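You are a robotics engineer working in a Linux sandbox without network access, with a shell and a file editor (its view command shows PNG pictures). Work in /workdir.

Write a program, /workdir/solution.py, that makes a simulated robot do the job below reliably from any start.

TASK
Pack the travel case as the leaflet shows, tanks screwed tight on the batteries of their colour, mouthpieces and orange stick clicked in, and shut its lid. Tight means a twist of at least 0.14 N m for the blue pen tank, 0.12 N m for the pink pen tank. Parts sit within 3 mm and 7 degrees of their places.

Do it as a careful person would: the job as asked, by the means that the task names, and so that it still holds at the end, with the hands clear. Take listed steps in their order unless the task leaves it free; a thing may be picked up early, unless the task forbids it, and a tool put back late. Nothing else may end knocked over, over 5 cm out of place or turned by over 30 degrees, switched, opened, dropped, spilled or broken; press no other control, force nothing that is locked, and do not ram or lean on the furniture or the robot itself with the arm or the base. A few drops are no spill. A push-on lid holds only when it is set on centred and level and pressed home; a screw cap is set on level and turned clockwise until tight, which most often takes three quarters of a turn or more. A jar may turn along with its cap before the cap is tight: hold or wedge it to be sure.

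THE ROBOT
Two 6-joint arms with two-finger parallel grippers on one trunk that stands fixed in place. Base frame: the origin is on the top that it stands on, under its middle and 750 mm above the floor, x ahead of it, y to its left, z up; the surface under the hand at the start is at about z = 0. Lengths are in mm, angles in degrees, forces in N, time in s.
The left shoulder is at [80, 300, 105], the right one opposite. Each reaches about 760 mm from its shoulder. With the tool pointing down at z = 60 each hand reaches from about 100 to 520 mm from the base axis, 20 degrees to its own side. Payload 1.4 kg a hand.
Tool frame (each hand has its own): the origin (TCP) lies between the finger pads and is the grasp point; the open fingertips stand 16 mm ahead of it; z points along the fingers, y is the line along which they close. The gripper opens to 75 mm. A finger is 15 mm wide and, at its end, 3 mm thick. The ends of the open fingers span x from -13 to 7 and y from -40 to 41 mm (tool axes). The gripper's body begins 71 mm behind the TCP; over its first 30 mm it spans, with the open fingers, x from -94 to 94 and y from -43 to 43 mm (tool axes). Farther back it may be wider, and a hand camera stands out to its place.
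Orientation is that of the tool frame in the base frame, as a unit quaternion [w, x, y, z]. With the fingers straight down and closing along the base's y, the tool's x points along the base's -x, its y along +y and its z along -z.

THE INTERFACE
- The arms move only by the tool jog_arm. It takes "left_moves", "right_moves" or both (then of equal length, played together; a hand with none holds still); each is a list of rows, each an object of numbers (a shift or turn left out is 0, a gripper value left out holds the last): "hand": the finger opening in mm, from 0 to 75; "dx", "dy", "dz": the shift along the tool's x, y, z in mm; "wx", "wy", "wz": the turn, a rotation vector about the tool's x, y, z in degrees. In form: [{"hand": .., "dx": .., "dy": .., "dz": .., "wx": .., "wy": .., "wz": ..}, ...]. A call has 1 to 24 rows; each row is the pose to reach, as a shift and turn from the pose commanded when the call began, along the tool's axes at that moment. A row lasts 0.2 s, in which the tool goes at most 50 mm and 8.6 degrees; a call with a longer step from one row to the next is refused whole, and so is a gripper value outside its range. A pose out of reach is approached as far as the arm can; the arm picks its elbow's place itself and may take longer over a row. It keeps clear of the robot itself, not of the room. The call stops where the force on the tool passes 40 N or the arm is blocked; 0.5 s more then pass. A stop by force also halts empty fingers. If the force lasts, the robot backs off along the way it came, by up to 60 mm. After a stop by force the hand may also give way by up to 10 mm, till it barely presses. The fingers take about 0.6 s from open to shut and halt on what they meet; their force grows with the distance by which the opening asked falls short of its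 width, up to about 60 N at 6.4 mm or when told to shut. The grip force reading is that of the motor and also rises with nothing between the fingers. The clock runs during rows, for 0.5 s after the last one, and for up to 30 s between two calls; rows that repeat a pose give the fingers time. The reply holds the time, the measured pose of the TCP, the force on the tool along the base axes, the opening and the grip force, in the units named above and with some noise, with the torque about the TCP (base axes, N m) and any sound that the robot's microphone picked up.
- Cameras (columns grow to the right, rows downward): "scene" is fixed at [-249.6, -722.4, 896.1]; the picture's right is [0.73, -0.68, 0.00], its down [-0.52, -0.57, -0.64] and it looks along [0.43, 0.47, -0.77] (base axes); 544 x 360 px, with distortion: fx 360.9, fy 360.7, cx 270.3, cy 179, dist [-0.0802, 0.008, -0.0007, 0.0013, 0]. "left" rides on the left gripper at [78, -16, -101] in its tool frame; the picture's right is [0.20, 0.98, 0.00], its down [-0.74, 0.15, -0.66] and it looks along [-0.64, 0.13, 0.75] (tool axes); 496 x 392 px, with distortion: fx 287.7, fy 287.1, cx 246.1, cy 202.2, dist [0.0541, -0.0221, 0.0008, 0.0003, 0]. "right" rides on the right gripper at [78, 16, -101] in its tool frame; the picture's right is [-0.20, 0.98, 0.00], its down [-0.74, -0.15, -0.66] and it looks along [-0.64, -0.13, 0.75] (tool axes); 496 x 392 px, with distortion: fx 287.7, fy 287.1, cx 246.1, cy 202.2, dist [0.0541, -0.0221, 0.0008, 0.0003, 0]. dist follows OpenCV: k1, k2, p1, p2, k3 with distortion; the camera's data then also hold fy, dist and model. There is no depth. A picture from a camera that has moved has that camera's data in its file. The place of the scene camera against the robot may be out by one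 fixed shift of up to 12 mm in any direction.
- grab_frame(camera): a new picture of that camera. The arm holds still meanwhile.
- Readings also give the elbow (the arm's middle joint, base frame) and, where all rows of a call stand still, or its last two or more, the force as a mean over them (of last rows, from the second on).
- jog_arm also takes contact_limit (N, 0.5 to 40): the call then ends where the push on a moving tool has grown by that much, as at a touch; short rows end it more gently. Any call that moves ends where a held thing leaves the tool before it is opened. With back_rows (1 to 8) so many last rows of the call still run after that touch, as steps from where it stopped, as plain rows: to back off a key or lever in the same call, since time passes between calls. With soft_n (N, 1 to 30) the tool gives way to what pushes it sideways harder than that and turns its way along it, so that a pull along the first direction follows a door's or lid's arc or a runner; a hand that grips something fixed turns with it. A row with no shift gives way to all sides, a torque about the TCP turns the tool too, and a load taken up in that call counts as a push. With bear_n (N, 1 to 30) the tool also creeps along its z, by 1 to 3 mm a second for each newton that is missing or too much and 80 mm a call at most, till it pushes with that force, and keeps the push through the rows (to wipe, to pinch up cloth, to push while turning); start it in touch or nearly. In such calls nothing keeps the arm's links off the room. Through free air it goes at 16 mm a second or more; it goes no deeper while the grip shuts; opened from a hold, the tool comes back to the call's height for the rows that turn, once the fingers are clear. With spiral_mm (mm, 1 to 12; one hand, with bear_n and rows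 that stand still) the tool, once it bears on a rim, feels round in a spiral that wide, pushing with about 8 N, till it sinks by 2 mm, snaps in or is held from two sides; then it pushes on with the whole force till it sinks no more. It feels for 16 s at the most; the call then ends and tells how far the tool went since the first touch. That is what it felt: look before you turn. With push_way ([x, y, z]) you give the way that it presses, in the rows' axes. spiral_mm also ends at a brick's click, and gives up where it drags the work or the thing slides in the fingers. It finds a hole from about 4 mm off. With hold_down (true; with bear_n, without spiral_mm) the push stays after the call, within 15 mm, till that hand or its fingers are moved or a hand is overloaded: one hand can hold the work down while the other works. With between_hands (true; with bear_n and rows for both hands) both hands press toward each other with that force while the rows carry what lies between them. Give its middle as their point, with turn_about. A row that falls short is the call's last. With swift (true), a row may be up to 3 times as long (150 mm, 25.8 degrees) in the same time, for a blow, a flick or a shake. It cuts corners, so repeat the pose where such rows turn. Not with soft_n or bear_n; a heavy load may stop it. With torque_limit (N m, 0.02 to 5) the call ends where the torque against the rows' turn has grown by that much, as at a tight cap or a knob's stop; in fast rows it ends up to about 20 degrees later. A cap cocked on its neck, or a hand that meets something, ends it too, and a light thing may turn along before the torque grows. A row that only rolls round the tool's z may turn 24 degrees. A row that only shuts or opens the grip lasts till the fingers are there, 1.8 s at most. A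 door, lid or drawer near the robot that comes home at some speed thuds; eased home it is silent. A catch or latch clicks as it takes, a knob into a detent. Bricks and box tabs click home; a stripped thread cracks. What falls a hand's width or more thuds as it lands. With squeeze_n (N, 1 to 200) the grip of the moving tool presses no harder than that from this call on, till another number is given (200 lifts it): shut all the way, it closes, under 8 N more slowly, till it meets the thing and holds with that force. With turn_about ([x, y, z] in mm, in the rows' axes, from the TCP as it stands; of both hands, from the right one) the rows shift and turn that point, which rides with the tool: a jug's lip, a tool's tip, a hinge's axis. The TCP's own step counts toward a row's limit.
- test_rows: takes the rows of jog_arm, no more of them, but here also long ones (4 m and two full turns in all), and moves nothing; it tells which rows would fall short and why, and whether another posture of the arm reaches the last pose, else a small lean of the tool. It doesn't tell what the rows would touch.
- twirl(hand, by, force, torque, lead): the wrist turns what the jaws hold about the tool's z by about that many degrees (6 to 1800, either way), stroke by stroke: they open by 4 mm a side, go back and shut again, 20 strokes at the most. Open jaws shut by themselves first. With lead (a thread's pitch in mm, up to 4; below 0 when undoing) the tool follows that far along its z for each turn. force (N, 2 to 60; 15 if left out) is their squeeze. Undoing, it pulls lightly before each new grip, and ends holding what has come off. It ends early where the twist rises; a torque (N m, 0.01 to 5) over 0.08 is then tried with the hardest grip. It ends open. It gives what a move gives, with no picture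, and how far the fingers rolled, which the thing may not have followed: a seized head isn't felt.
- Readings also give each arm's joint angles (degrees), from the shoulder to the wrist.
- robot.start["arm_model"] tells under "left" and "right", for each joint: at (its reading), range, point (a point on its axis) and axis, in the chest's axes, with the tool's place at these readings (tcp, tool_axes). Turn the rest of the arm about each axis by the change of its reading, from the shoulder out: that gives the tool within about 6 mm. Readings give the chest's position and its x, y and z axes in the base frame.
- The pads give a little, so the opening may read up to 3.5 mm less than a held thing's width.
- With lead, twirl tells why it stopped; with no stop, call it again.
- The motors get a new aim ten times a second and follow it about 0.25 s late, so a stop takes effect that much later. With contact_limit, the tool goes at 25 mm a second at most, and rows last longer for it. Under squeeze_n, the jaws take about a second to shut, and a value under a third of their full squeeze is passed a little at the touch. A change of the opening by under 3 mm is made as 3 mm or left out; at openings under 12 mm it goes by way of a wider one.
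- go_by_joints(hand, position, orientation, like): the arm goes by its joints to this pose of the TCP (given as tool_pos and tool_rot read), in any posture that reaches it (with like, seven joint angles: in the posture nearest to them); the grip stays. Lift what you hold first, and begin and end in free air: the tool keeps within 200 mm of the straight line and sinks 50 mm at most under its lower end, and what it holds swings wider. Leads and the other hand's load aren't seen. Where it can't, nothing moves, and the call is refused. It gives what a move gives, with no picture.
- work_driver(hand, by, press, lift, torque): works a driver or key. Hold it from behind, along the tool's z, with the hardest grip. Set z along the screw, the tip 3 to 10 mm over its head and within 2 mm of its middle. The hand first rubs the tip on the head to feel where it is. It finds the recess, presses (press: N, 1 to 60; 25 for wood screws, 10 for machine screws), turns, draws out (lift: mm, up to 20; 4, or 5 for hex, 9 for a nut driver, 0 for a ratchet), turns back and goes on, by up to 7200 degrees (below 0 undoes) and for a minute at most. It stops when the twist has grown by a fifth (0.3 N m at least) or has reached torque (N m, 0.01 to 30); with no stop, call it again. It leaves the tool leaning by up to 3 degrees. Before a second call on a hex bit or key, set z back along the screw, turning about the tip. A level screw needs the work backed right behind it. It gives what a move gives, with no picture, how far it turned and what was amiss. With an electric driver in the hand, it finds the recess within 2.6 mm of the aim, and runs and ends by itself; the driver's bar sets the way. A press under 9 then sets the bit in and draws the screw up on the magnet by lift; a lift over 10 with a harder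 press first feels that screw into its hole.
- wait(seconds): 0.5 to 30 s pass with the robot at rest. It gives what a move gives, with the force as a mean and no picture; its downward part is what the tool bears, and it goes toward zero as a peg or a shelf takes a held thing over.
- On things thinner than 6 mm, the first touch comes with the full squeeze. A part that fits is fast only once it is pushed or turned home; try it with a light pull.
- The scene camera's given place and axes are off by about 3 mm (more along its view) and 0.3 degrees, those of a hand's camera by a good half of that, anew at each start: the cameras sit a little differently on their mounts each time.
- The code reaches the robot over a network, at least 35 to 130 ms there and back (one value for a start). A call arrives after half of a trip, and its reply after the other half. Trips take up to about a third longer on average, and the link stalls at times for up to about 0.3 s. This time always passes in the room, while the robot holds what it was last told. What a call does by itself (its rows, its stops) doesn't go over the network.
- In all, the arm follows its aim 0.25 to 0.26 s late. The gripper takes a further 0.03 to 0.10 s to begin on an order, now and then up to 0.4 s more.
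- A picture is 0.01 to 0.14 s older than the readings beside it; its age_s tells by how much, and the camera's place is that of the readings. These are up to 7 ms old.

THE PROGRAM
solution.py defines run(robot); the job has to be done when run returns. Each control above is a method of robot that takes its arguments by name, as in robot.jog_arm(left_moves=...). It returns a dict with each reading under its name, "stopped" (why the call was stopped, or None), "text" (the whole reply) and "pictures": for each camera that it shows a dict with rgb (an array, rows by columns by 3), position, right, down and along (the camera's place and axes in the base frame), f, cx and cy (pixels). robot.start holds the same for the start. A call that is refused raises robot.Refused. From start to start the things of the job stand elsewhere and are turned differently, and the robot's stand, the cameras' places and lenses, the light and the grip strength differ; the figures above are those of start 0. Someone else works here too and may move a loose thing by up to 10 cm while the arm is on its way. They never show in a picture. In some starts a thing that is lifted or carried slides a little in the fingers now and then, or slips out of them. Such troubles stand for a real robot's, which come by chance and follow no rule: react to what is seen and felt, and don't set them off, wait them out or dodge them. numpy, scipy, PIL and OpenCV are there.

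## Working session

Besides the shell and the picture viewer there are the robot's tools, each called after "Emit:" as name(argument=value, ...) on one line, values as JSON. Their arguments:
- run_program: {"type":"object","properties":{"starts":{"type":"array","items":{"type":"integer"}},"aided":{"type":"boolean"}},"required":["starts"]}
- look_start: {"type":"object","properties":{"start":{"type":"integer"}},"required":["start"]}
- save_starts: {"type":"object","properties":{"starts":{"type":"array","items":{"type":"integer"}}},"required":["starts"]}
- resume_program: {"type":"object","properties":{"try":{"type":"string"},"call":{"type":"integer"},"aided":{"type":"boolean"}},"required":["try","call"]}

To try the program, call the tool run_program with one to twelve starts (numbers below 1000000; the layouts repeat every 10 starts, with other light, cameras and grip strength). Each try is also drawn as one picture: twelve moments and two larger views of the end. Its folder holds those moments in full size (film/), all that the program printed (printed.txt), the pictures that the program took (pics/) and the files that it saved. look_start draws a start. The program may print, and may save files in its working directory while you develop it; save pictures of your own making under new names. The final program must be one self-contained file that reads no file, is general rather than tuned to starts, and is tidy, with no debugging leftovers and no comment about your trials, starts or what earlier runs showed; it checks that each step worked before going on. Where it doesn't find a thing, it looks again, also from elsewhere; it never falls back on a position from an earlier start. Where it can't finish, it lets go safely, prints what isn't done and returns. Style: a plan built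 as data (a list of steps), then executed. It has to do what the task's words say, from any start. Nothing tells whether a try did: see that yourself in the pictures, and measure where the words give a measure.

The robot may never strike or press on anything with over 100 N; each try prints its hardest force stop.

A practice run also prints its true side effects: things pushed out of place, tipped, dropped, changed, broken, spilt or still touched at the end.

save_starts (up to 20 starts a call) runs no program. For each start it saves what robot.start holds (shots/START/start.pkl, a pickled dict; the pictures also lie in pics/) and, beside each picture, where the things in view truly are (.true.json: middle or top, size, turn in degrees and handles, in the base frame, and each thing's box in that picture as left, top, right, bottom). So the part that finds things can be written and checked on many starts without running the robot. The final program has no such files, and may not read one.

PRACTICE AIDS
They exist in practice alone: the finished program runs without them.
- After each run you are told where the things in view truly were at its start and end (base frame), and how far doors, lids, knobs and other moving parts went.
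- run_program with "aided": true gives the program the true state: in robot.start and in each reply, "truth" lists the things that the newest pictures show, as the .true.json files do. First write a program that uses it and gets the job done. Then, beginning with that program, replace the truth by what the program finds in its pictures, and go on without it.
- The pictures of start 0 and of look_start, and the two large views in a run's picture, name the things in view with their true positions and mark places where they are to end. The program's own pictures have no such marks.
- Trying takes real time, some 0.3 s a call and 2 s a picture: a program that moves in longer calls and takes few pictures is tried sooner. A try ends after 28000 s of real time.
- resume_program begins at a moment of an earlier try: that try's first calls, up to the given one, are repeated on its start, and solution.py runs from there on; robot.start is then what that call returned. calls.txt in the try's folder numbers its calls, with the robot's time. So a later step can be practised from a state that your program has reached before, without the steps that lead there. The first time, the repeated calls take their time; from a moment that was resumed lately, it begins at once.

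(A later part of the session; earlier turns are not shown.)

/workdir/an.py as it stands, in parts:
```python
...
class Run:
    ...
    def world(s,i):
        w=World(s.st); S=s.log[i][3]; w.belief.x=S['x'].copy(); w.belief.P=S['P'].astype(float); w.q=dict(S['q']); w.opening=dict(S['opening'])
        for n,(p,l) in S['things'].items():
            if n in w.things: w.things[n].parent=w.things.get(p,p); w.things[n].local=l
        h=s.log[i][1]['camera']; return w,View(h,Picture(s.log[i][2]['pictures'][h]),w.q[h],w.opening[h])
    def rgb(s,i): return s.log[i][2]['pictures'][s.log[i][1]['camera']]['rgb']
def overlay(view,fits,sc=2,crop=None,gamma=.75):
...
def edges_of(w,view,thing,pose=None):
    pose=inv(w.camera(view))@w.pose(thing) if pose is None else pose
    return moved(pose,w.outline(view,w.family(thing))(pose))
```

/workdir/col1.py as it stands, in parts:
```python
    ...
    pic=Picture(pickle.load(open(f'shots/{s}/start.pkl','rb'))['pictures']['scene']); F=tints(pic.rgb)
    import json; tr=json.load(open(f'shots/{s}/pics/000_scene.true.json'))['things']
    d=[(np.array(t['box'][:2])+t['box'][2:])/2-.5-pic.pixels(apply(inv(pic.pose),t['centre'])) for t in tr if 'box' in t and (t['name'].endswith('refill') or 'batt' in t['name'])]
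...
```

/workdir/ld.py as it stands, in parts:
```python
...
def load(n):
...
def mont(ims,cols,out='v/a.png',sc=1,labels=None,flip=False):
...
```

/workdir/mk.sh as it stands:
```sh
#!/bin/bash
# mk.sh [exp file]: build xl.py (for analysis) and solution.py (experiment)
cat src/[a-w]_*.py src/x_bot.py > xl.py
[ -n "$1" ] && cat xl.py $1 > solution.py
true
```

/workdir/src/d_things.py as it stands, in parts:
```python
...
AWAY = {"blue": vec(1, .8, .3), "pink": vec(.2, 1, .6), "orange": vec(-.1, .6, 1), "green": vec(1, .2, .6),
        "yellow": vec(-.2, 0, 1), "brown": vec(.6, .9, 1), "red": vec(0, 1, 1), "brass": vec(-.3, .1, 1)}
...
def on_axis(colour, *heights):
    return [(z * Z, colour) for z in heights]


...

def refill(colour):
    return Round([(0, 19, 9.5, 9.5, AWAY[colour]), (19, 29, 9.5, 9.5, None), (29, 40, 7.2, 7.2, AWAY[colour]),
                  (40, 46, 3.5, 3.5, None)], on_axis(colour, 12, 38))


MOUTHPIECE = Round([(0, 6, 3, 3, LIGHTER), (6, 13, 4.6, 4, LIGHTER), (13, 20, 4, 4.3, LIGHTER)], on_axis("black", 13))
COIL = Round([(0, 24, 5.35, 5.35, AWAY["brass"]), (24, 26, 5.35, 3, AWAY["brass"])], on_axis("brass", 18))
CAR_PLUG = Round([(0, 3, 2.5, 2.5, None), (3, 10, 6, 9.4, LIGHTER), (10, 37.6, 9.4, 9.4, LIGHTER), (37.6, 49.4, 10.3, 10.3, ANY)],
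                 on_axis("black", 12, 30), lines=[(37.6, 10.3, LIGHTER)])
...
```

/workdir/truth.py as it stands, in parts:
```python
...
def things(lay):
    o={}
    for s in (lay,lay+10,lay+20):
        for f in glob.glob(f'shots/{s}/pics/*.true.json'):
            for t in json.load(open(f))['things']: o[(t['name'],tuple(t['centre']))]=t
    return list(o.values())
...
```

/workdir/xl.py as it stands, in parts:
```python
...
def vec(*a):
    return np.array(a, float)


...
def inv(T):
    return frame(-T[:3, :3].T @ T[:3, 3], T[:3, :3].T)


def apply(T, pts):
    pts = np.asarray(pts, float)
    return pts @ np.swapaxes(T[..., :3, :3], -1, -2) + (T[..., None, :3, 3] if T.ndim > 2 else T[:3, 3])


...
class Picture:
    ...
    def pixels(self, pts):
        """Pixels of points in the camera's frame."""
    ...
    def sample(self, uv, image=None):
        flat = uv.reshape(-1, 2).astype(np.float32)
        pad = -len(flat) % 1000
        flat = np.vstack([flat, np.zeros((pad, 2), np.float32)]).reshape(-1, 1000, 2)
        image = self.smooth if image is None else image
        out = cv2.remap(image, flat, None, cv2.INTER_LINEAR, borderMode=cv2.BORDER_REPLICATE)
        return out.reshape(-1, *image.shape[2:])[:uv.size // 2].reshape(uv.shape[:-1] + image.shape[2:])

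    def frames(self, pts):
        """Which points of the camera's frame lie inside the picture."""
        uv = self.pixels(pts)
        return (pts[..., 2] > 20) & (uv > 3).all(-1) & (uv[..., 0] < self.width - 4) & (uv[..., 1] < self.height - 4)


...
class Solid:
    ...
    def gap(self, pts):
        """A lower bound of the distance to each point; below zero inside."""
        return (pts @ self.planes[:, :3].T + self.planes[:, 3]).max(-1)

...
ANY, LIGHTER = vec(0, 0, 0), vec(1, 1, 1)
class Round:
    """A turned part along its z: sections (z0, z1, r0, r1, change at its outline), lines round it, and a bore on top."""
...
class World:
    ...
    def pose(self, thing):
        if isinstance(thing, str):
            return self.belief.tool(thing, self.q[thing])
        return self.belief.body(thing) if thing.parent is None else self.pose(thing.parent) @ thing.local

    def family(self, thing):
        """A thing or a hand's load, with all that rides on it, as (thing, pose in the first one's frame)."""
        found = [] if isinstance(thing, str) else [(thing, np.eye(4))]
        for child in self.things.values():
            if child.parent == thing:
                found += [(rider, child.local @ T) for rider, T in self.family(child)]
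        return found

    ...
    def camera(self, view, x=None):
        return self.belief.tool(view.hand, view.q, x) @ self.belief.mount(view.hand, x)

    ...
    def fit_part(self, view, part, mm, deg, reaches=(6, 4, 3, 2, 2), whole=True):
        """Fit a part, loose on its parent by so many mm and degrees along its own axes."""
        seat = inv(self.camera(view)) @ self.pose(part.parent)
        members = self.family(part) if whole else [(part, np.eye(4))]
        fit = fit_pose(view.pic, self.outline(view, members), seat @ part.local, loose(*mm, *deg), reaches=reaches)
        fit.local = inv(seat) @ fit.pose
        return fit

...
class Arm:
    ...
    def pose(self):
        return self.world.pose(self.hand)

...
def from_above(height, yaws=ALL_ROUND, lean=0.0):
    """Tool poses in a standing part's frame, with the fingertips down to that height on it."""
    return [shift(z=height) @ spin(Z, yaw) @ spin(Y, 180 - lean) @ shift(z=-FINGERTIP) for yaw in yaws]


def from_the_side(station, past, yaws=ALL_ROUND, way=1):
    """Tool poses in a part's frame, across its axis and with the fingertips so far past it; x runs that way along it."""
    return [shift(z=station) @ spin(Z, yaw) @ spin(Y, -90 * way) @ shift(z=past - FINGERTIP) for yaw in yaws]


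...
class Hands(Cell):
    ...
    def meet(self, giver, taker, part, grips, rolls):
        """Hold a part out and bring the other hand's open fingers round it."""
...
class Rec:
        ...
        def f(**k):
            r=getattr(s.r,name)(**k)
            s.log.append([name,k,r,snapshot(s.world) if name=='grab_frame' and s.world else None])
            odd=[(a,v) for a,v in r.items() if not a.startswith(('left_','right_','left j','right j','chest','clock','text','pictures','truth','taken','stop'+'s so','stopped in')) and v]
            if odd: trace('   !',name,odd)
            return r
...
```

```bash
cd /workdir && cat fake.py an.py; cat exp/e7.py; ls; ls runs 2>/dev/null
```

```text
# dry run of solution.py: perfect arm; vision is stubbed with the truth
import pickle,sys,time,numpy as np
g={'__name__':'sol'}; exec(compile(open('solution.py').read(),'solution.py','exec'),g); globals().update({k:v for k,v in g.items() if not k.startswith('__')})
TR=pickle.load(open('truth.pkl','rb')); NM={'case':'case','pen parts holder':'stand','refill holder':'tray'}
class Fake:
    Refused=ValueError
    def __init__(s,i):
        s.start=pickle.load(open(f'shots/{i}/start.pkl','rb')); s.T={h:rdpose(s.start,h) for h in SIDE}; s.w={h:75. for h in SIDE}; s.t=0; s.n=0; s.p=0
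    def reply(s):
        r={'heard':'snap','stopped':None,'text':'','clock':s.t}; s.n+=1
        for h in SIDE:
            x,y,z,w=Rotation.from_matrix(s.T[h][:3,:3]).as_quat()
            r.update({h+'_tool_pos':list(s.T[h][:3,3]),h+'_tool_rot':[w,x,y,z],h+'_gripper_width':s.w[h],h+'_force':[0,0,0],h+'_wrist_torque':[0,0,0],h+'_finger_force':0,h+'_joint angles':list(np.insert(inverse(h,s.T[h]),2,0))})
        return r
    def jog_arm(s,**k):
        for h in SIDE:
            rows=k.get(h+'_moves',[]); T0=s.T[h]; assert len(rows)<=24
            for r in rows:
                T=T0@twist([r.get(a,0) for a in('dx','dy','dz','wx','wy','wz')]); d=twist_of(inv(s.T[h])@T)
                assert np.linalg.norm(d[:3])<=50 and (np.linalg.norm(d[3:])<=8.6 or np.linalg.norm(d[3:5])<.01 and abs(d[5])<=24),d
                assert joint_room(inverse(h,T))>-.5,(h,inverse(h,T)); s.T[h]=T; s.t+=.2
                if 'hand' in r: s.w[h]=max(r['hand'],getattr(s,'width',0)) if r['hand']<3 else r['hand']
        s.t+=.5; return s.reply()
    def wait(s,**k): return s.reply()
    twirl=wait
    def go_by_joints(s,hand,position,orientation):
        w,x,y,z=orientation; s.T[hand]=frame(position,Rotation.from_quat([x,y,z,w]).as_matrix()); return s.reply()
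    def grab_frame(s,camera): s.p+=1; return {'pictures':s.start['pictures']}
class F:
    share=1;count=200;surprise=0
    def take(s): pass
def fit_part(self,view,part,*a,**k): f=F(); f.local=part.local; return f
F.miss=0; World.fit_offered=lambda *a:F(); World.fit_fingers=lambda *a:F(); World.fit_body=lambda *a:F(); World.fit_part=fit_part
for i in map(int,sys.argv[1:]):
    Cell.scene_guesses=lambda self,shots:{b:[(1,*TR[i%10][NM[b.name]])]*3 for b in self.world.bodies}
    f=Fake(i); t=time.time(); del TRACE[:]; run(f); print(i,'calls',f.n,'pics',f.p,'robot s %.0f'%f.t,'cpu %.1f'%(time.time()-t))
from ld import *
class Run:
    def __init__(s,n,start=None):
        s.d=glob.glob(f'runs/{int(n):03d}_*'+('' if start is None else f'start{start}'))[0]; s.st,s.log=pickle.load(open(s.d+'/log.pkl','rb'))
        s.pics=[i for i,e in enumerate(s.log) if e[0]=='grab_frame' and e[1]['camera']!='scene']
    def world(s,i):
        w=World(s.st); S=s.log[i][3]; w.belief.x=S['x'].copy(); w.belief.P=S['P'].astype(float); w.q=dict(S['q']); w.opening=dict(S['opening'])
        for n,(p,l) in S['things'].items():
            if n in w.things: w.things[n].parent=w.things.get(p,p); w.things[n].local=l
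        h=s.log[i][1]['camera']; return w,View(h,Picture(s.log[i][2]['pictures'][h]),w.q[h],w.opening[h])
    def rgb(s,i): return s.log[i][2]['pictures'][s.log[i][1]['camera']]['rgb']
def overlay(view,fits,sc=2,crop=None,gamma=.75):
    "fits: list of camera-frame edge arrays; green = matched, red = not"
    im=cv2.resize((255*(view.pic.rgb/255)**gamma).astype(np.uint8),None,fx=sc,fy=sc,interpolation=cv2.INTER_CUBIC)
    for E in fits:
        if not len(E): continue
        uv=view.pic.pixels(E[:,:3]); t,n,w=find_edges(view.pic,E,2); ok=(w>0)&(np.abs(np.sum((t-uv)*n,1))<.8)
        for p,o in zip(uv,ok):
            x,y=np.rint((p+.5)*sc-.5).astype(int); im[max(y,0):y+1+(sc>2),max(x,0):x+1+(sc>2)]=(0,255,0) if o else (255,0,0)
    if crop: im=im[crop[1]*sc:crop[3]*sc,crop[0]*sc:crop[2]*sc]
    return im
def edges_of(w,view,thing,pose=None):
    pose=inv(w.camera(view))@w.pose(thing) if pose is None else pose
    return moved(pose,w.outline(view,w.family(thing))(pose))

def peg(c,arm,part,base,entry,deep,force=6):
    w=c.world; body=c.body_of(base); tip=part.local[:3,3]
    def goal(gap,yaw): return w.pose(base)@shift(z=gap)@entry@spin(Z,yaw)@inv(part.local)
    ways=[(0.02*abs(wrap(yaw_of(goal(0,a))-arm.heading(goal(0,a)[:3,3])-180)),[goal(-deep,a),goal(20,a)]) for a in range(0,360,10)]
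    poses=arm.best(ways,arm.opening+8,[base] if base is not body else [],loaded=False); yaw=yaw_of(inv(w.pose(base)@entry)@poses[0]@part.local)
    def where(t):
        p=(inv(w.pose(base)@entry)@w.pose(part))[:3,3]; trace(t,p,w.force[arm.hand],arm.opening); return p
    arm.travel(goal(20,yaw)); v=c.see(arm,body); c.see_load(v,part); where('hover')
    arm.slide(goal(3,yaw),6); where('low'); v=c.see(arm,body); where('seen')
    trace(arm.settle(goal(2,yaw),tip,across=.4)); where('ready')
    arm.slide(goal(-4,yaw),2,free=False); p=where('down')
    c.see(arm,body); p=where('seen')
    if p[2]>-2:
        r=arm.bear(force,spiral_mm=3); where('spiral'); trace(r['clock']-c.robot.log[-3][2]['clock'],r['text'].split('clock')[0][:200])
    else: arm.bear(force); where('bear')
    v=c.see(arm,body); c.see_load(v,part); return where('in')
def leave(c,arm,part,base,wide=12):
    w=c.world; part.parent,part.local=base,inv(w.pose(base))@w.pose(part)
    arm.grip(arm.opening+wide); arm.slide(raised(arm.pose,25),8); v=c.see(arm,c.body_of(base))
    f=w.fit_part(v,part,(.3,.3,3),(1,1,1)); trace('set',f.share,f.local[:3,3])
def experiment(robot):
    c=Hands(robot); robot.world=w=c.world; T=c.things
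    c.survey()
    A=c.nearest(w.pose(T['refill holder'])[:3,3]); B=c.arms[OTHER[A.hand]]; case=T['case']
    rnd=lambda h:[spin(Z,a)@from_above(h) for a in range(0,360,10)]
    for k in range(3):
        p=T['coil %d'%(k+1)]; c.pick(A,p,rnd(15),11,30,30); peg(c,A,p,case,shift(*COIL_HOLES[k+1],22),8); leave(c,A,p,case)
    for k,col in enumerate(('brown','green','yellow')):
        p=T[col+' refill']; c.pick(A,p,rnd(31),14,30,45); peg(c,A,p,case,shift(RING_X,RINGS[col],22),8); leave(c,A,p,case)
    c.park(A)
    p=T['stick']; c.pick(B,p,[spin(Z,a)@from_above(22) for a in (0,180)],10,40,55)
    c.see_load(B.look(),p); B.slide(raised(B.pose,-52),8); B.bear(5); leave(c,B,p,T['pen parts holder'])
    p=T['blue tank']; c.pick(B,p,rnd(27),14,40,30); peg(c,B,p,T['blue battery'],shift(z=74),4)
    for k in range(2):
        r=B.call('twirl',hand=B.hand,by=270,force=20,lead=1.0); B.forget_aim(); trace('twirl',r['clock'],r['text'].split('clock')[0],B.opening,B.q)
        v=c.see(B,T['pen parts holder']); trace((inv(w.pose(T['blue battery']))@B.pose)[:3,3])
    B.grip(0,30); B.slide(raised(B.pose,25),5); B.look(); B.slide(raised(B.pose,-25),5); B.grip(30); B.slide(raised(B.pose,25),5); B.look()
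an.py
case_ba.py
case_ba2.py
case_f.pkl
case_l.pkl
case_v.pkl
col1.py
ctl1.py
ctl2.py
ctl3.py
dims.py
err1.py
err2.py
exp
explore_lib.py
fake.py
fing.py
fing2.py
fr1.py
fr2.py
fr3.py
hold1.py
hold2.py
hold_v.pkl
kin_fit.py
ld.py
mk.sh
mont.py
pics
prof.py
runs
shots
solution.py
src
start0
t.py
trace.txt
truth.pkl
truth.py
ts1.py
v
xl.py
002_start1
003_start1
004_start1
005_start1
006_start1
007_start1
008_start1
009_start1
011_start0
011_start2
011_start7
012_start0
013_start0
014_start0
015_start0
016_start0
017_start0
```

```bash
cd /workdir
cat runs/017_start0/trace.txt | grep -v "sight\|guess\|fingers\|wide" | cut -c1-220; cat ld.py; python3 - <<'EOF'
import json
d=json.load(open('/workdir/shots/0/pics/000_scene.true.json'))
print(json.dumps(d)[:3500])
EOF
```

```text
52 part blue tank 0.77 51 [-0.02 -0.06 0.00 -0.02 -0.03 -0.00]
54 part blue tank 0.73 51 [0.02 0.02 0.00 -0.06 -0.02 -0.00]
59 settled [0.56 -0.40]
62 grip 12.80 [0.45 -0.57 37.28] [0.21 -0.29 -57.30]
64 load blue tank 0.92 35 [-0.28 -0.02 -0.03 0.18 0.24 -0.00] [0.65 -0.20 37.31] [-0.09 0.02 -57.30]
67 load blue tank 0.95 36 [-0.18 -0.05 -0.05 -0.09 0.19 0.00] [0.56 -0.16 37.33] [0.12 0.19 -57.30]
74 ready [0.76 -0.15]
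76 sunk [0.34 0.08 -2.57] [-2.40 -2.40 1.00]
77 turn 0 [-0.02 -1.08 71.20] [-2.40 2.80 0.00] [-0.01 -0.03 0.04]
78 turn 50 [-0.35 -0.54 71.13] [-0.50 1.50 0.60] [-0.03 0.02 0.06]
79 turn 100 [-0.67 -0.26 71.07] [-0.30 0.20 0.80] [-0.04 0.07 0.03]
82 [-1.10 0.49 71.34]
84 load blue battery 0.70 68 [-0.02 0.18 -0.06 0.15 -0.04 0.00] [0.32 0.13 108.64] [0.14 -0.14 -57.30]
84 meet 74.02 46
86 load blue battery 0.95 92 [0.05 -0.51 0.11 -0.28 -0.05 -0.00] [-0.05 -0.24 108.53] [0.36 0.05 -57.30]
88 offered 0.88 159 [0.76 -2.27 1.04 -0.22 0.36 0.01]
90 offered 0.91 154 [-0.36 -0.66 0.84 0.15 0.36 0.01]
92 offered 0.86 137 [-0.28 -0.82 0.45 0.13 0.31 0.00]
92 settled [0.31 -0.52]
94 A grip 12.50 [0.30 -0.70 -0.50] [-0.20 -1.00 0.30]
95 offered 0.81 [0.11 -0.60 -1.12 0.59 0.32 -0.02]
95 check [0.68 -0.24 0.00 -0.27 -0.25 0.00]
100 seen 0.72 [-1.76 -1.16 0.17 -0.34 0.21 -0.05]
113 stroke 12 13.50 B [0.03 0.03 0.05 0.02 0.03] A [-0.02 -0.04 -0.05 0.00 0.01] [0.10 -0.30 -0.80] [1.00 -1.10 1.80]
118 seen 0.72 [-1.05 -1.01 -0.13 -0.01 -0.19 -0.04]
131 stroke 12 13.80 B [0.02 0.06 0.05 0.04 0.02] A [-0.05 -0.10 -0.01 -0.03 -0.05] [-0.40 -1.10 0.80] [1.10 -0.50 1.40]
136 seen 0.73 [-0.43 -0.22 -0.75 0.05 -0.20 -0.02]
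149 stroke 12 15.90 B [0.04 0.02 0.03 0.03 0.04] A [-0.06 -0.01 -0.08 -0.03 -0.03] [0.10 -0.10 1.00] [0.20 -1.10 1.20]
154 seen 0.74 [-1.08 -0.75 -0.64 0.35 -0.21 -0.04]
167 stroke 12 14.90 B [0.05 0.07 0.02 0.03 -0.06] A [-0.03 -0.02 -0.03 -0.01 -0.05] [-0.90 -0.30 0.40] [0.20 -0.10 0.40]
172 seen 0.72 [-1.45 -0.51 -0.69 0.56 -0.28 -0.05]
185 stroke 12 11.20 B [0.03 0.02 0.01 0.08 0.09] A [-0.07 -0.02 -0.04 -0.07 -0.05] [0.30 1.20 0.30] [0.40 0.30 0.90]
190 seen 0.68 [-0.82 -0.05 -0.79 0.58 -0.32 -0.03]
204 stroke 18 19.30 B [0.15 0.12 0.11 0.17 0.16] A [-0.08 -0.09 -0.10 -0.08 -0.10] [0.40 0.00 0.10] [0.30 -1.80 1.00]
209 seen 0.73 [-0.73 0.29 -0.90 0.70 -0.18 -0.02]
222 stroke 25 24.00 B [0.10 0.13 0.20 0.19 0.18] A [-0.06 -0.04 -0.10 -0.13 -0.15] [1.30 0.30 -0.60] [-0.20 -1.70 0.50]
227 seen 0.74 [-0.23 1.21 -0.83 1.03 -0.22 -0.01]
240 stroke 35 31.20 B [0.18 0.19 0.24 0.22 0.19] A [-0.07 -0.18 -0.19 -0.17 -0.24] [-1.10 -0.10 0.00] [0.70 -0.90 1.10]
245 seen 0.68 [-1.09 0.52 -1.62 0.97 -0.08 -0.03]
258 stroke 60 61.00 B [0.27 0.33 0.23 0.21 0.27] A [-0.18 -0.25 -0.18 -0.17 -0.23] [-0.80 0.30 1.50] [1.20 -0.80 1.10]
262 load blue battery 0.74 81 [-0.13 0.05 0.65 1.28 0.43 -0.00] [-43.45 -0.12 8.49] [57.28 0.21 -1.67]
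from xl import *
import glob,sys
np.set_printoptions(precision=2,suppress=True,linewidth=170)
def load(n):
    d=glob.glob(f'runs/{int(n):03d}_*')[0]; st,log=pickle.load(open(d+'/log.pkl','rb'))
    pics=[];last=st
    for i,e in enumerate(log):
        r=e[2]
        if 'left_tool_pos' in r: last=r
        if e[0]=='grab_frame':
            h=e[1]['camera']; p=dict(r['pictures'][h]); p['hand']=h; p['rd']=last; p['i']=i; p['truth']=r.get('truth')
            p['T']=frame(p['position'],Rotation.from_matrix(np.array([p['right'],p['down'],p['along']]).T).as_matrix())
            p['cmd']=e[3] if len(e)>3 else None
            pics.append(p)
    return st,log,pics
def mont(ims,cols,out='v/a.png',sc=1,labels=None,flip=False):
    o=[]
    for i,im in enumerate(ims):
        im=np.ascontiguousarray(im[::-1,::-1,::-1] if flip else im[:,:,::-1])
        if sc!=1: im=cv2.resize(im,None,fx=sc,fy=sc,interpolation=cv2.INTER_CUBIC if sc>1 else cv2.INTER_AREA)
        if labels is not None: cv2.putText(im,str(labels[i]),(3,13),0,0.45,(0,255,255),1)
        o.append(im)
    H=max(i.shape[0] for i in o);W=max(i.shape[1] for i in o)
    o=[cv2.copyMakeBorder(i,0,H-i.shape[0],0,W-i.shape[1],0) for i in o]
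    while len(o)%cols: o.append(np.zeros_like(o[0]))
    cv2.imwrite(out,np.vstack([np.hstack(o[i:i+cols]) for i in range(0,len(o),cols)]))
def proj(p,Tc,pts):
    c=apply(inv(Tc),pts); x=c[...,0]/c[...,2]; y=c[...,1]/c[...,2]; r2=x*x+y*y; k1,k2,p1,p2,k3=p['dist']
    d=1+r2*(k1+r2*(k2+r2*k3))
    return np.stack([p['f']*(x*d+2*p1*x*y+p2*(r2+2*x*x))+p['cx'],p['fy']*(y*d+p1*(r2+2*y*y)+2*p2*x*y)+p['cy']],-1)
def rectify(p,Tc,T,xr,yr,z,s=3):
    gx,gy=np.meshgrid(np.arange(xr[0],xr[1],1/s),np.arange(yr[1],yr[0],-1/s))
    uv=proj(p,Tc,apply(T,np.stack([gx,gy,gx*0+z],-1))).astype(np.float32)
    return cv2.remap(p['rgb'],uv[...,0],uv[...,1],cv2.INTER_CUBIC)
def grid(im,xr,yr,s,step=10):
    im=im.copy()
    for x in range(int(math.ceil(xr[0]/step))*step,int(xr[1]),step):
        u=int((x-xr[0])*s); cv2.line(im,(u,0),(u,6),(255,255,0),1)
        if x%(2*step)==0: cv2.putText(im,str(x),(u-10,18),0,0.38,(255,255,0),1)
        for y in range(int(math.ceil(yr[0]/step))*step,int(yr[1]),step):
            v=int((yr[1]-y)*s)
            if v<im.shape[0] and u<im.shape[1]: im[v,u]=(255,255,0)
    for y in range(int(math.ceil(yr[0]/step))*step,int(yr[1]),step):
        v=int((yr[1]-y)*s); cv2.line(im,(0,v),(6,v),(255,255,0),1)
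        if y%(2*step)==0: cv2.putText(im,str(y),(8,v+4),0,0.38,(255,255,0),1)
    return im
{"time_s": 0.0, "things": [{"name": "travel case", "centre": [213.0, -240.0, 11.0], "size": [225.0, 160.0, 22.0], "yaw": -87.0, "tilt": 0, "foot_top_z": [0.0, 22.0], "box": [229, 159, 318, 233]}, {"name": "blue pen battery", "centre": [207.0, 108.0, 41.0], "size": [14.0, 14.0, 74.0], "yaw": -92.0, "tilt": 0, "foot_top_z": [4.0, 78.0], "box": [200, 122, 206, 136]}, {"name": "pink pen battery", "centre": [205.0, 58.0, 41.0], "size": [14.0, 14.0, 74.0], "yaw": -92.0, "tilt": 0, "foot_top_z": [4.0, 78.0], "box": [208, 130, 214, 144]}, {"name": "white wall plug", "centre": [192.0, -17.0, 27.0], "size": [22.0, 30.0, 46.0], "yaw": 178.0, "tilt": 0, "foot_top_z": [4.0, 50.0], "box": [217, 147, 227, 160]}, {"name": "short car plug", "centre": [132.0, -492.0, 21.0], "size": [21.0, 21.0, 50.0], "yaw": -178.0, "tilt": 90, "foot_top_z": [11.0, 32.0], "box": [309, 257, 326, 273]}, {"name": "tobacco refill", "centre": [231.0, -511.0, 27.0], "size": [19.0, 19.0, 46.0], "yaw": -88.0, "tilt": 0, "foot_top_z": [4.0, 50.0], "box": [342, 239, 350, 250]}, {"name": "brass pen coil", "centre": [179.0, -421.0, 18.0], "size": [11.0, 11.0, 26.0], "yaw": -88.0, "tilt": 0, "foot_top_z": [5.0, 31.0], "box": [307, 233, 311, 240]}, {"name": "menthol refill", "centre": [227.0, -420.0, 27.0], "size": [19.0, 19.0, 46.0], "yaw": -88.0, "tilt": 0, "foot_top_z": [4.0, 50.0], "box": [317, 219, 325, 231]}, {"name": "brass pen coil", "centre": [180.0, -467.0, 18.0], "size": [11.0, 11.0, 26.0], "yaw": -88.0, "tilt": 0, "foot_top_z": [5.0, 31.0], "box": [319, 244, 324, 250]}, {"name": "vanilla refill", "centre": [229.0, -465.0, 27.0], "size": [19.0, 19.0, 46.0], "yaw": -88.0, "tilt": 0, "foot_top_z": [4.0, 50.0], "box": [329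, 229, 337, 240]}, {"name": "brass pen coil", "centre": [182.0, -513.0, 18.0], "size": [11.0, 11.0, 26.0], "yaw": -88.0, "tilt": 0, "foot_top_z": [5.0, 31.0], "box": [332, 254, 337, 261]}, {"name": "cherry refill", "centre": [233.0, -557.0, 27.0], "size": [19.0, 19.0, 46.0], "yaw": -88.0, "tilt": 0, "foot_top_z": [4.0, 50.0], "box": [356, 250, 364, 261]}, {"name": "brass pen coil", "centre": [184.0, -559.0, 18.0], "size": [11.0, 11.0, 26.0], "yaw": -88.0, "tilt": 0, "foot_top_z": [5.0, 31.0]}, {"name": "blue pen tank", "centre": [158.0, 60.0, 31.0], "size": [14.0, 14.0, 45.0], "yaw": -92.0, "tilt": 0, "foot_top_z": [8.0, 53.0], "box": [197, 141, 203, 151]}, {"name": "pink pen tank", "centre": [160.0, 110.0, 31.0], "size": [14.0, 14.0, 45.0], "yaw": -92.0, "tilt": 0, "foot_top_z": [8.0, 53.0], "box": [189, 133, 194, 143]}, {"name": "orange charging stick", "centre": [117.0, -14.0, 29.0], "size": [10.0, 18.0, 38.0], "yaw": 178.0, "tilt": 0, "foot_top_z": [10.0, 48.0], "box": [200, 160, 207, 169]}]}
```

View /workdir/start0/pics/000_scene.png

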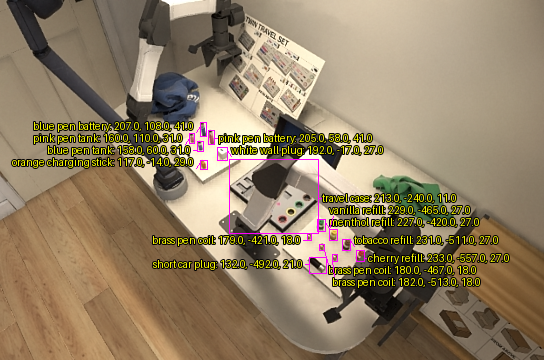

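```bash
cd /workdir && python3 - <<'EOF'
from an import *
ims=[];lab=[]
for st in (0,2,7):
    r=Run(11,st)
    for i in r.pics:
        w,v=r.world(i); L=w.things['lid']
        pts=apply(inv(w.camera(v))@w.pose(L),[(x,y,z) for x in(-112,0,112) for y in(-160,-80) for z in(0,34)])
        k=v.pic.frames(pts).mean()
        print(st,i,v.hand,round(k,2),end='; ')
        if k>.55: ims.append(r.rgb(i)); lab.append(f'{st} {i}')
print(len(ims))
mont(ims[:6],3,'v/a.png',1,lab)
EOF
```

```text
0 13 right 0.67; 0 16 right 0.33; 0 19 left 0.0; 0 22 left 0.0; 2 13 left 0.33; 2 15 left 0.0; 2 18 right 0.25; 2 20 right 0.5; 2 23 right 0.5; 2 26 right 0.0; 2 29 left 0.0; 2 31 left 0.0; 7 13 right 0.33; 7 15 right 0.0; 7 18 left 0.25; 7 20 left 0.0; 7 23 right 0.0; 7 25 right 0.0; 1
```

```bash
cd /workdir && python3 - <<'EOF'
from an import *
ims=[];lab=[]
for st,i in ((0,13),(2,20),(2,23),(2,13)):
    r=Run(11,st); w,v=r.world(i); L=w.things['lid']; P=inv(w.camera(v))@w.pose(L)
    im=(255*(v.pic.rgb/255)**.6).astype(np.uint8).copy()
    for p in v.pic.pixels(apply(P,[(x,y,z) for x in(-112.5,112.5) for y in(-160,0) for z in(0,34)])): cv2.circle(im,np.rint(p).astype(int).tolist(),2,(255,0,0),-1)
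    ims.append(im); lab.append(f'{st} {i}')
mont(ims,2,'v/a.png',1.3,lab,flip=False)
EOF
```

```text
(no output)
```

View /workdir/v/a.png

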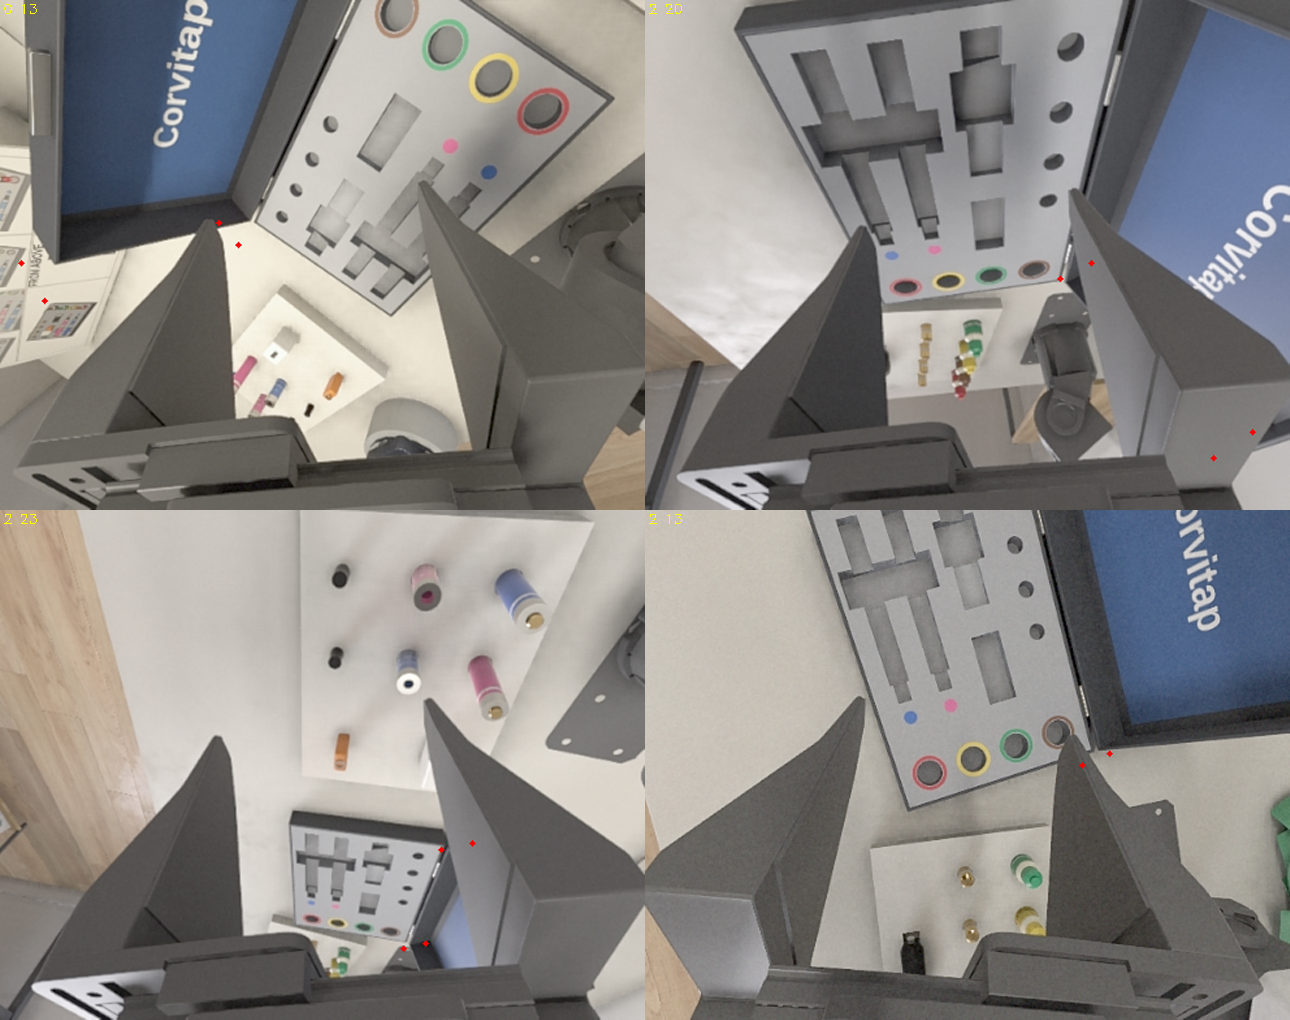

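```bash
cd /workdir && python3 - <<'EOF'
from an import *
import json
r=Run(15,0); ims=[];lab=[]
seen={}
for i in r.pics:
    w,v=r.world(i); f=w.family(v.hand)
    if f: seen.setdefault(f[0][0].name,[]).append(i)
print(seen)
for n,k in (('coil 1',0),('coil 2',1),('brown refill',0),('green refill',1),('yellow refill',1),('stick',0)):
    i=seen[n][k]; w,v=r.world(i); t=w.things[n]
    c=v.pic.pixels(apply(inv(w.camera(v))@w.pose(t),Z*t.shape.length*.45)).astype(int)
    ims.append(overlay(v,[edges_of(w,v,t)],4,(c[0]-45,c[1]-55,c[0]+45,c[1]+55))); lab.append(n)
mont(ims,3,'v/a.png',1,lab)
for s in range(10):
    d=json.load(open(f'shots/{s}/pics/000_scene.true.json'))['things']; g={t['name']:t for t in d}
    print(s,[(k,g[k]['yaw']) for k in ('travel case','white wall plug','orange charging stick','blue pen battery','short car plug','cherry refill') if k in g])
EOF
```

```text
{'coil 1': [48, 51, 53, 56, 58], 'coil 2': [78, 81, 83, 90, 92], 'coil 3': [114, 117, 119, 121, 123], 'brown refill': [138, 140, 142, 149, 151], 'green refill': [166, 168, 170, 173, 175], 'yellow refill': [188, 190, 192, 196, 198]}Traceback (most recent call last):
  File "<stdin>", line 10, in <module>
KeyError: 'stick'
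```

View /workdir/v/a.png

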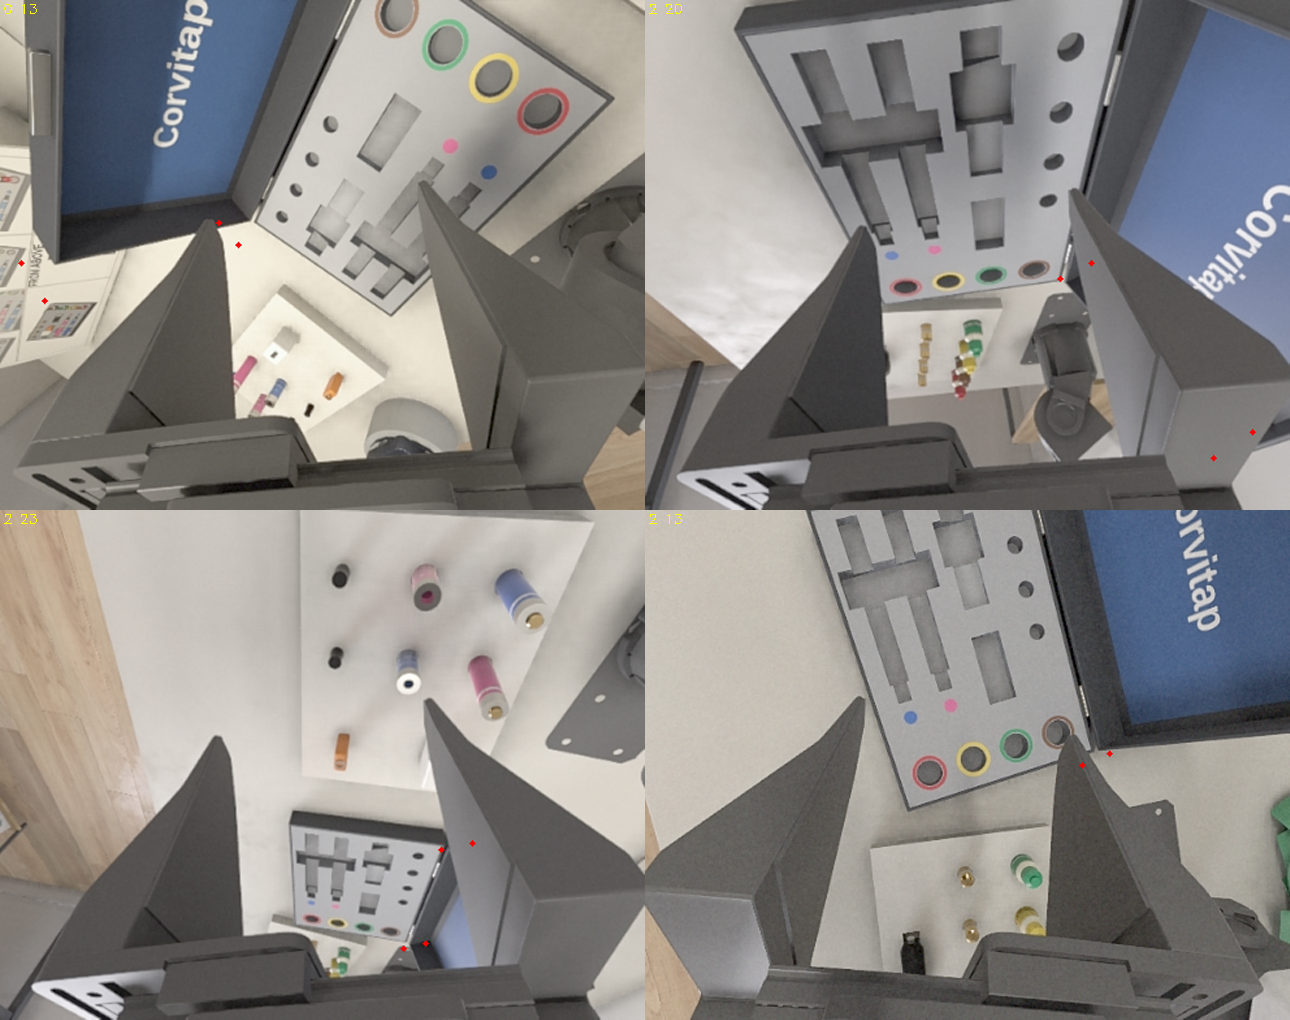

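```bash
cd /workdir && python3 - <<'EOF'
from an import *
import json
r=Run(15,0); ims=[];lab=[]
for n,i in (('coil 1',48),('coil 2',81),('coil 3',117),('brown refill',138),('green refill',168),('yellow refill',190)):
    w,v=r.world(i); t=w.things[n]
    c=v.pic.pixels(apply(inv(w.camera(v))@w.pose(t),Z*t.shape.length*.45)).astype(int)
    sc,h=(6,27) if 'coil' in n else (4,40)
    ims.append(overlay(v,[edges_of(w,v,t)],sc,(c[0]-h,c[1]-h,c[0]+h,c[1]+h+(6 if 'coil' in n else 10)))); lab.append(n)
mont(ims,3,'v/a.png',1,lab)
for s in range(10):
    d=json.load(open(f'shots/{s}/pics/000_scene.true.json'))['things']; g={t['name']:t for t in d}
    print(s,[g[k]['yaw'] if k in g else None for k in ('travel case','white wall plug','orange charging stick','blue pen battery','short car plug','cherry refill')])
EOF
```

```text
0 [-87.0, 178.0, 178.0, -92.0, -178.0, -88.0]
1 [-93.0, -180.0, 180.0, -90.0, 161.0, -109.0]
2 [97.0, 6.0, 6.0, 96.0, -5.0, 85.0]
3 [-89.0, 170.0, None, -100.0, 180.0, -90.0]
4 [-90.0, -174.0, None, -84.0, 174.0, -96.0]
5 [-97.0, 179.0, None, -91.0, -178.0, -88.0]
6 [-83.0, -180.0, 180.0, -90.0, 170.0, -100.0]
7 [86.0, -2.0, None, 88.0, 3.0, 93.0]
8 [-97.0, 175.0, 175.0, -95.0, 179.0, -91.0]
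9 [-93.0, -177.0, -177.0, -87.0, -172.0, -82.0]
```

View /workdir/v/a.png

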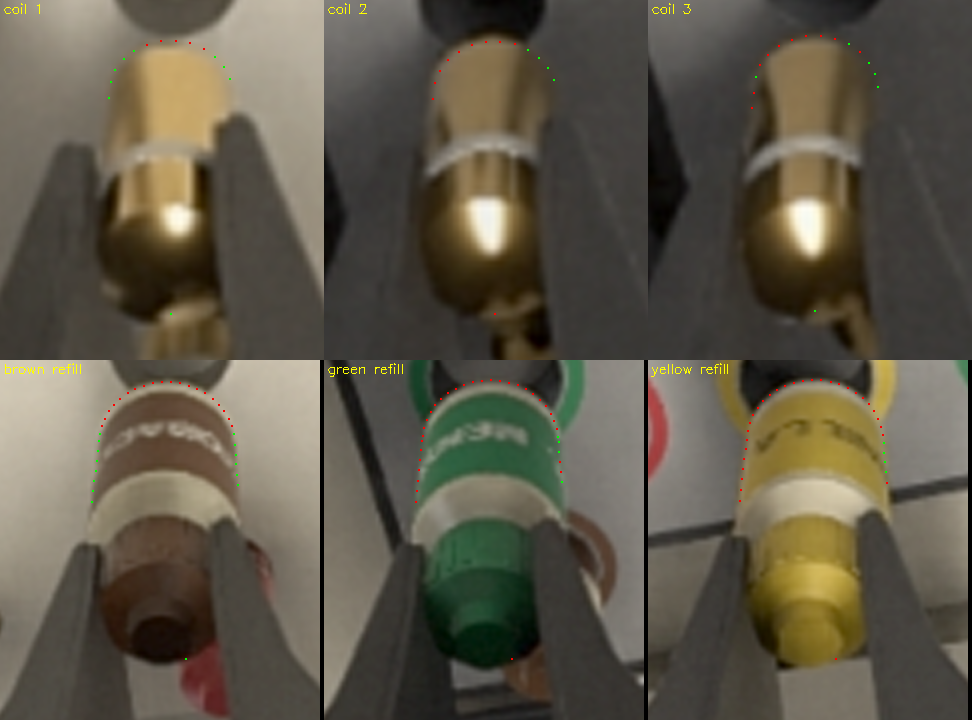

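```bash
cd /workdir && python3 - <<'EOF'
from an import *
r=Run(15,0)
def prof(i,n,rad,z0,z1):
    w,v=r.world(i); t=w.things[n]; P=inv(w.camera(v))@w.pose(t); eye=inv(P)[:3,3]; a=math.atan2(eye[1],eye[0])+np.radians(np.linspace(-35,35,9))
    zs=np.arange(z0,z1,.25); pts=np.stack([np.stack([rad*np.cos(a),rad*np.sin(a),0*a+z],1) for z in zs])
    c=v.pic.sample(v.pic.pixels(apply(P,pts))).mean(1); g=c[4:]-c[:-4]; m=np.linalg.norm(g,axis=1)
    print(n,i,[(float(zs[k+2]),np.rint(g[k]).astype(int).tolist()) for k in range(1,len(m)-1) if m[k]>m[k-1] and m[k]>=m[k+1] and m[k]>12])
for n,ii in (('coil 1',(48,51)),('coil 2',(78,81)),('coil 3',(114,117))):
    for i in ii: prof(i,n,5.35,-4,28)
for n,ii in (('brown refill',(138,140)),('green refill',(166,168)),('yellow refill',(188,190))):
    for i in ii: prof(i,n,9.5,-4,30)
for n,ii in (('brown refill',(138,)),('green refill',(166,)),('yellow refill',(188,))):
    for i in ii: prof(i,n,7.2,24,46)
ims=[]
for i in (37,40,43,128,130,133):
    if i in r.pics: ims.append(i)
print(r.pics)
EOF
```

```text
coil 1 48 [(-1.0, [18, 14, 9]), (1.0, [22, 14, 2]), (15.5, [-8, -1, 9]), (18.75, [-7, -12, -18]), (24.75, [8, 12, 17])]
coil 1 51 [(1.0, [26, 21, 13]), (15.75, [11, 16, 21]), (18.75, [-20, -24, -29]), (24.75, [31, 32, 32])]
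coil 2 78 [(-1.0, [23, 16, 7]), (17.5, [-10, -14, -20]), (23.75, [7, 11, 16])]
coil 2 81 [(-0.75, [29, 25, 18]), (15.0, [13, 16, 21]), (17.5, [-25, -28, -32]), (24.0, [31, 33, 32])]
coil 3 114 [(0.25, [28, 21, 11]), (15.5, [1, 7, 16]), (18.25, [-9, -14, -22]), (24.25, [9, 14, 20])]
coil 3 117 [(0.5, [21, 16, 9]), (15.75, [19, 22, 27]), (18.0, [-24, -28, -33]), (24.75, [30, 32, 31])]
brown refill 138 [(-0.25, [29, 27, 23]), (3.25, [-28, -30, -27]), (11.25, [18, 20, 18]), (15.25, [-20, -21, -21]), (24.25, [30, 33, 29])]
brown refill 140 [(0.0, [25, 24, 22]), (3.25, [-18, -19, -18]), (11.5, [13, 14, 14]), (15.25, [-13, -15, -15]), (24.5, [25, 27, 24])]
green refill 166 [(1.0, [22, 23, 20]), (4.0, [-29, -18, -21]), (12.0, [19, 12, 15]), (12.5, [19, 13, 15]), (16.25, [-20, -13, -16]), (25.0, [34, 21, 23])]
green refill 168 [(1.25, [21, 22, 18]), (4.0, [-25, -16, -18]), (12.5, [17, 11, 13]), (16.25, [-18, -12, -14]), (25.0, [31, 19, 21])]
yellow refill 188 [(0.25, [33, 31, 25]), (3.75, [-6, -9, -21]), (11.5, [-14, -13, -8]), (16.0, [10, 9, 5]), (26.75, [19, 21, 26])]
yellow refill 190 [(0.25, [36, 33, 28]), (3.75, [-4, -7, -17]), (11.5, [-11, -10, -7]), (16.0, [10, 8, 4]), (24.5, [5, 8, 20]), (26.75, [20, 21, 24])]
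brown refill 138 [(30.5, [-28, -29, -26]), (40.75, [-8, -8, -7])]
green refill 166 [(31.25, [-28, -17, -20]), (41.5, [-9, -11, -9])]
yellow refill 188 [(30.75, [-29, -32, -41]), (41.0, [19, 18, 12])]
[13, 16, 20, 23, 27, 29, 32, 34, 38, 43, 46, 48, 51, 53, 56, 58, 62, 65, 68, 76, 78, 81, 83, 90, 92, 96, 99, 104, 112, 114, 117, 119, 121, 123, 127, 130, 133, 136, 138, 140, 142, 149, 151, 155, 159, 161, 164, 166, 168, 170, 173, 175, 179, 181, 183, 186, 188, 190, 192, 196, 198, 202, 206]
```

```bash
cd /workdir && python3 - <<'EOF'
s=open('src/d_things.py').read()
a=s.index('def refill(colour)'); b=s.index('MOUTHPIECE =')
s=s[:a]+'''def refill(colour):
    away = AWAY[colour]
    return Round([(0, 3.3, 9.5, 9.5, ANY), (3.3, 24.3, 9.5, 9.5, away), (24.3, 26, 9.5, 9.5, None), (26, 30.5, 9.5, 7.2, None),
                  (30.5, 40, 7.2, 7.2, away), (40, 46, 3.5, 3.5, None)],
                 on_axis(colour, 12, 38), lines=[(3.3, 9.5, -away), (24.3, 9.5, away), (30.5, 7.2, -away)])


'''+s[b:]
s=s.replace('''COIL = Round([(0, 24, 5.35, 5.35, AWAY["brass"]), (24, 26, 5.35, 3, AWAY["brass"])], on_axis("brass", 18))''',
'''COIL = Round([(0, 24.3, 5.35, 5.35, ANY), (24.3, 26, 5.35, 3, None)], on_axis("brass", 18),
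             lines=[(15.5, 5.35, vec(-.1, .3, 1)), (18, 5.35, vec(-.5, -.7, -1))])''')
open('src/d_things.py','w').write(s)
EOF
./mk.sh; python3 - <<'EOF'
from an import *
r=Run(15,0)
for i in r.pics:
    w,v=r.world(i); f=w.family(v.hand)
    if f:
        t=f[0][0]
        if (inv(w.pose(w.things['case']))@w.pose(t))[2,3]<22 and abs((inv(w.pose(w.things['case']))@w.pose(t))[1,3])<80 and abs((inv(w.pose(w.things['case']))@w.pose(t))[0,3])<110: continue
        f=w.fit_part(v,t,(.7,.7,.5),(1.5,1.5,1.5)); g=w.fit_part(v,t,(5,5,5),(6,6,6))
        print(i,t.name,'%.2f'%f.share,f.count,f.local[:3,3]-t.local[:3,3],(f.local[:3,2]-t.local[:3,2])[:2]*57,'|','%.2f'%g.share,g.local[:3,3]-t.local[:3,3],(g.local[:3,2]-t.local[:3,2])[:2]*57)
EOF
```

```text
48 coil 1 0.70 14 [-0.35 -0.07 -0.09] [ 0.1  -0.19] | 0.73 [-1.54 -0.38  1.85] [1.35 2.5 ]
51 coil 1 0.95 19 [-0.41 -0.15 -0.1 ] [ 0.36 -0.21] | 1.00 [-1.81 -0.5   2.47] [ 0.19 -0.99]
53 coil 1 0.95 19 [-0.42 -0.03 -0.12] [-0.01 -0.15] | 0.81 [-0.98 -0.13  0.82] [ 0.71 -0.49]
78 coil 2 0.86 18 [0.26 0.02 0.09] [ 0.27 -0.14] | 0.90 [-0.21 -0.07  1.05] [-0.04 -0.72]
81 coil 2 0.95 20 [ 0.19 -0.02  0.07] [ 0.3  -0.17] | 1.00 [-0.85 -0.3   2.08] [-0.09 -0.64]
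83 coil 2 0.95 20 [0.15 0.07 0.06] [ 0.33 -0.22] | 1.00 [-0.48 -0.06  1.88] [-0.84 -1.07]
114 coil 3 0.95 20 [-0.16 -0.16 -0.05] [0.19 0.15] | 0.95 [-0.2  -0.19 -0.05] [0.36 0.57]
117 coil 3 0.81 17 [-0.33 -0.14 -0.06] [ 0.82 -0.11] | 0.83 [-1.86 -0.33  2.73] [ 0.61 -1.19]
119 coil 3 0.95 20 [-0.27 -0.14 -0.04] [ 0.55 -0.03] | 1.00 [-0.6  -0.16  1.52] [-1.1  -0.26]
138 brown refill 0.82 54 [-0.01  0.18 -0.01] [ 0.1 -0.3] | 0.85 [ 0.11  0.25 -0.32] [ 0.19 -0.41]
140 brown refill 0.91 60 [-0.01  0.17  0.02] [-0.08  0.  ] | 0.92 [-0.1   0.17  0.23] [-0.14 -0.04]
142 brown refill 0.83 55 [-0.08  0.28  0.01] [ 0.03 -0.12] | 0.83 [-0.23  0.27  0.37] [-0.04 -0.2 ]
166 green refill 0.84 56 [-0.37  0.09 -0.1 ] [-0.04 -0.36] | 0.83 [-0.03  0.19 -0.92] [ 0.18 -0.4 ]
168 green refill 0.81 54 [-0.37  0.12 -0.11] [-0.05 -0.46] | 0.80 [ 0.09  0.25 -1.21] [ 0.23 -0.48]
170 green refill 0.81 54 [-0.36  0.12 -0.1 ] [-0.1  -0.45] | 0.80 [-0.1   0.21 -0.73] [ 0.08 -0.54]
188 yellow refill 0.70 44 [-0.19  0.02 -0.06] [-0.09 -0.08] | 0.77 [-0.9  -0.26  1.75] [-1.26  0.84]
190 yellow refill 0.73 46 [-0.19 -0.02 -0.05] [-0.16 -0.13] | 0.76 [-0.47 -0.08  0.6 ] [-0.28 -0.16]
192 yellow refill 0.71 45 [-0.28  0.23 -0.03] [ 0.15 -0.48] | 0.64 [-1.5   0.02  2.89] [-1.17 -2.18]
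```

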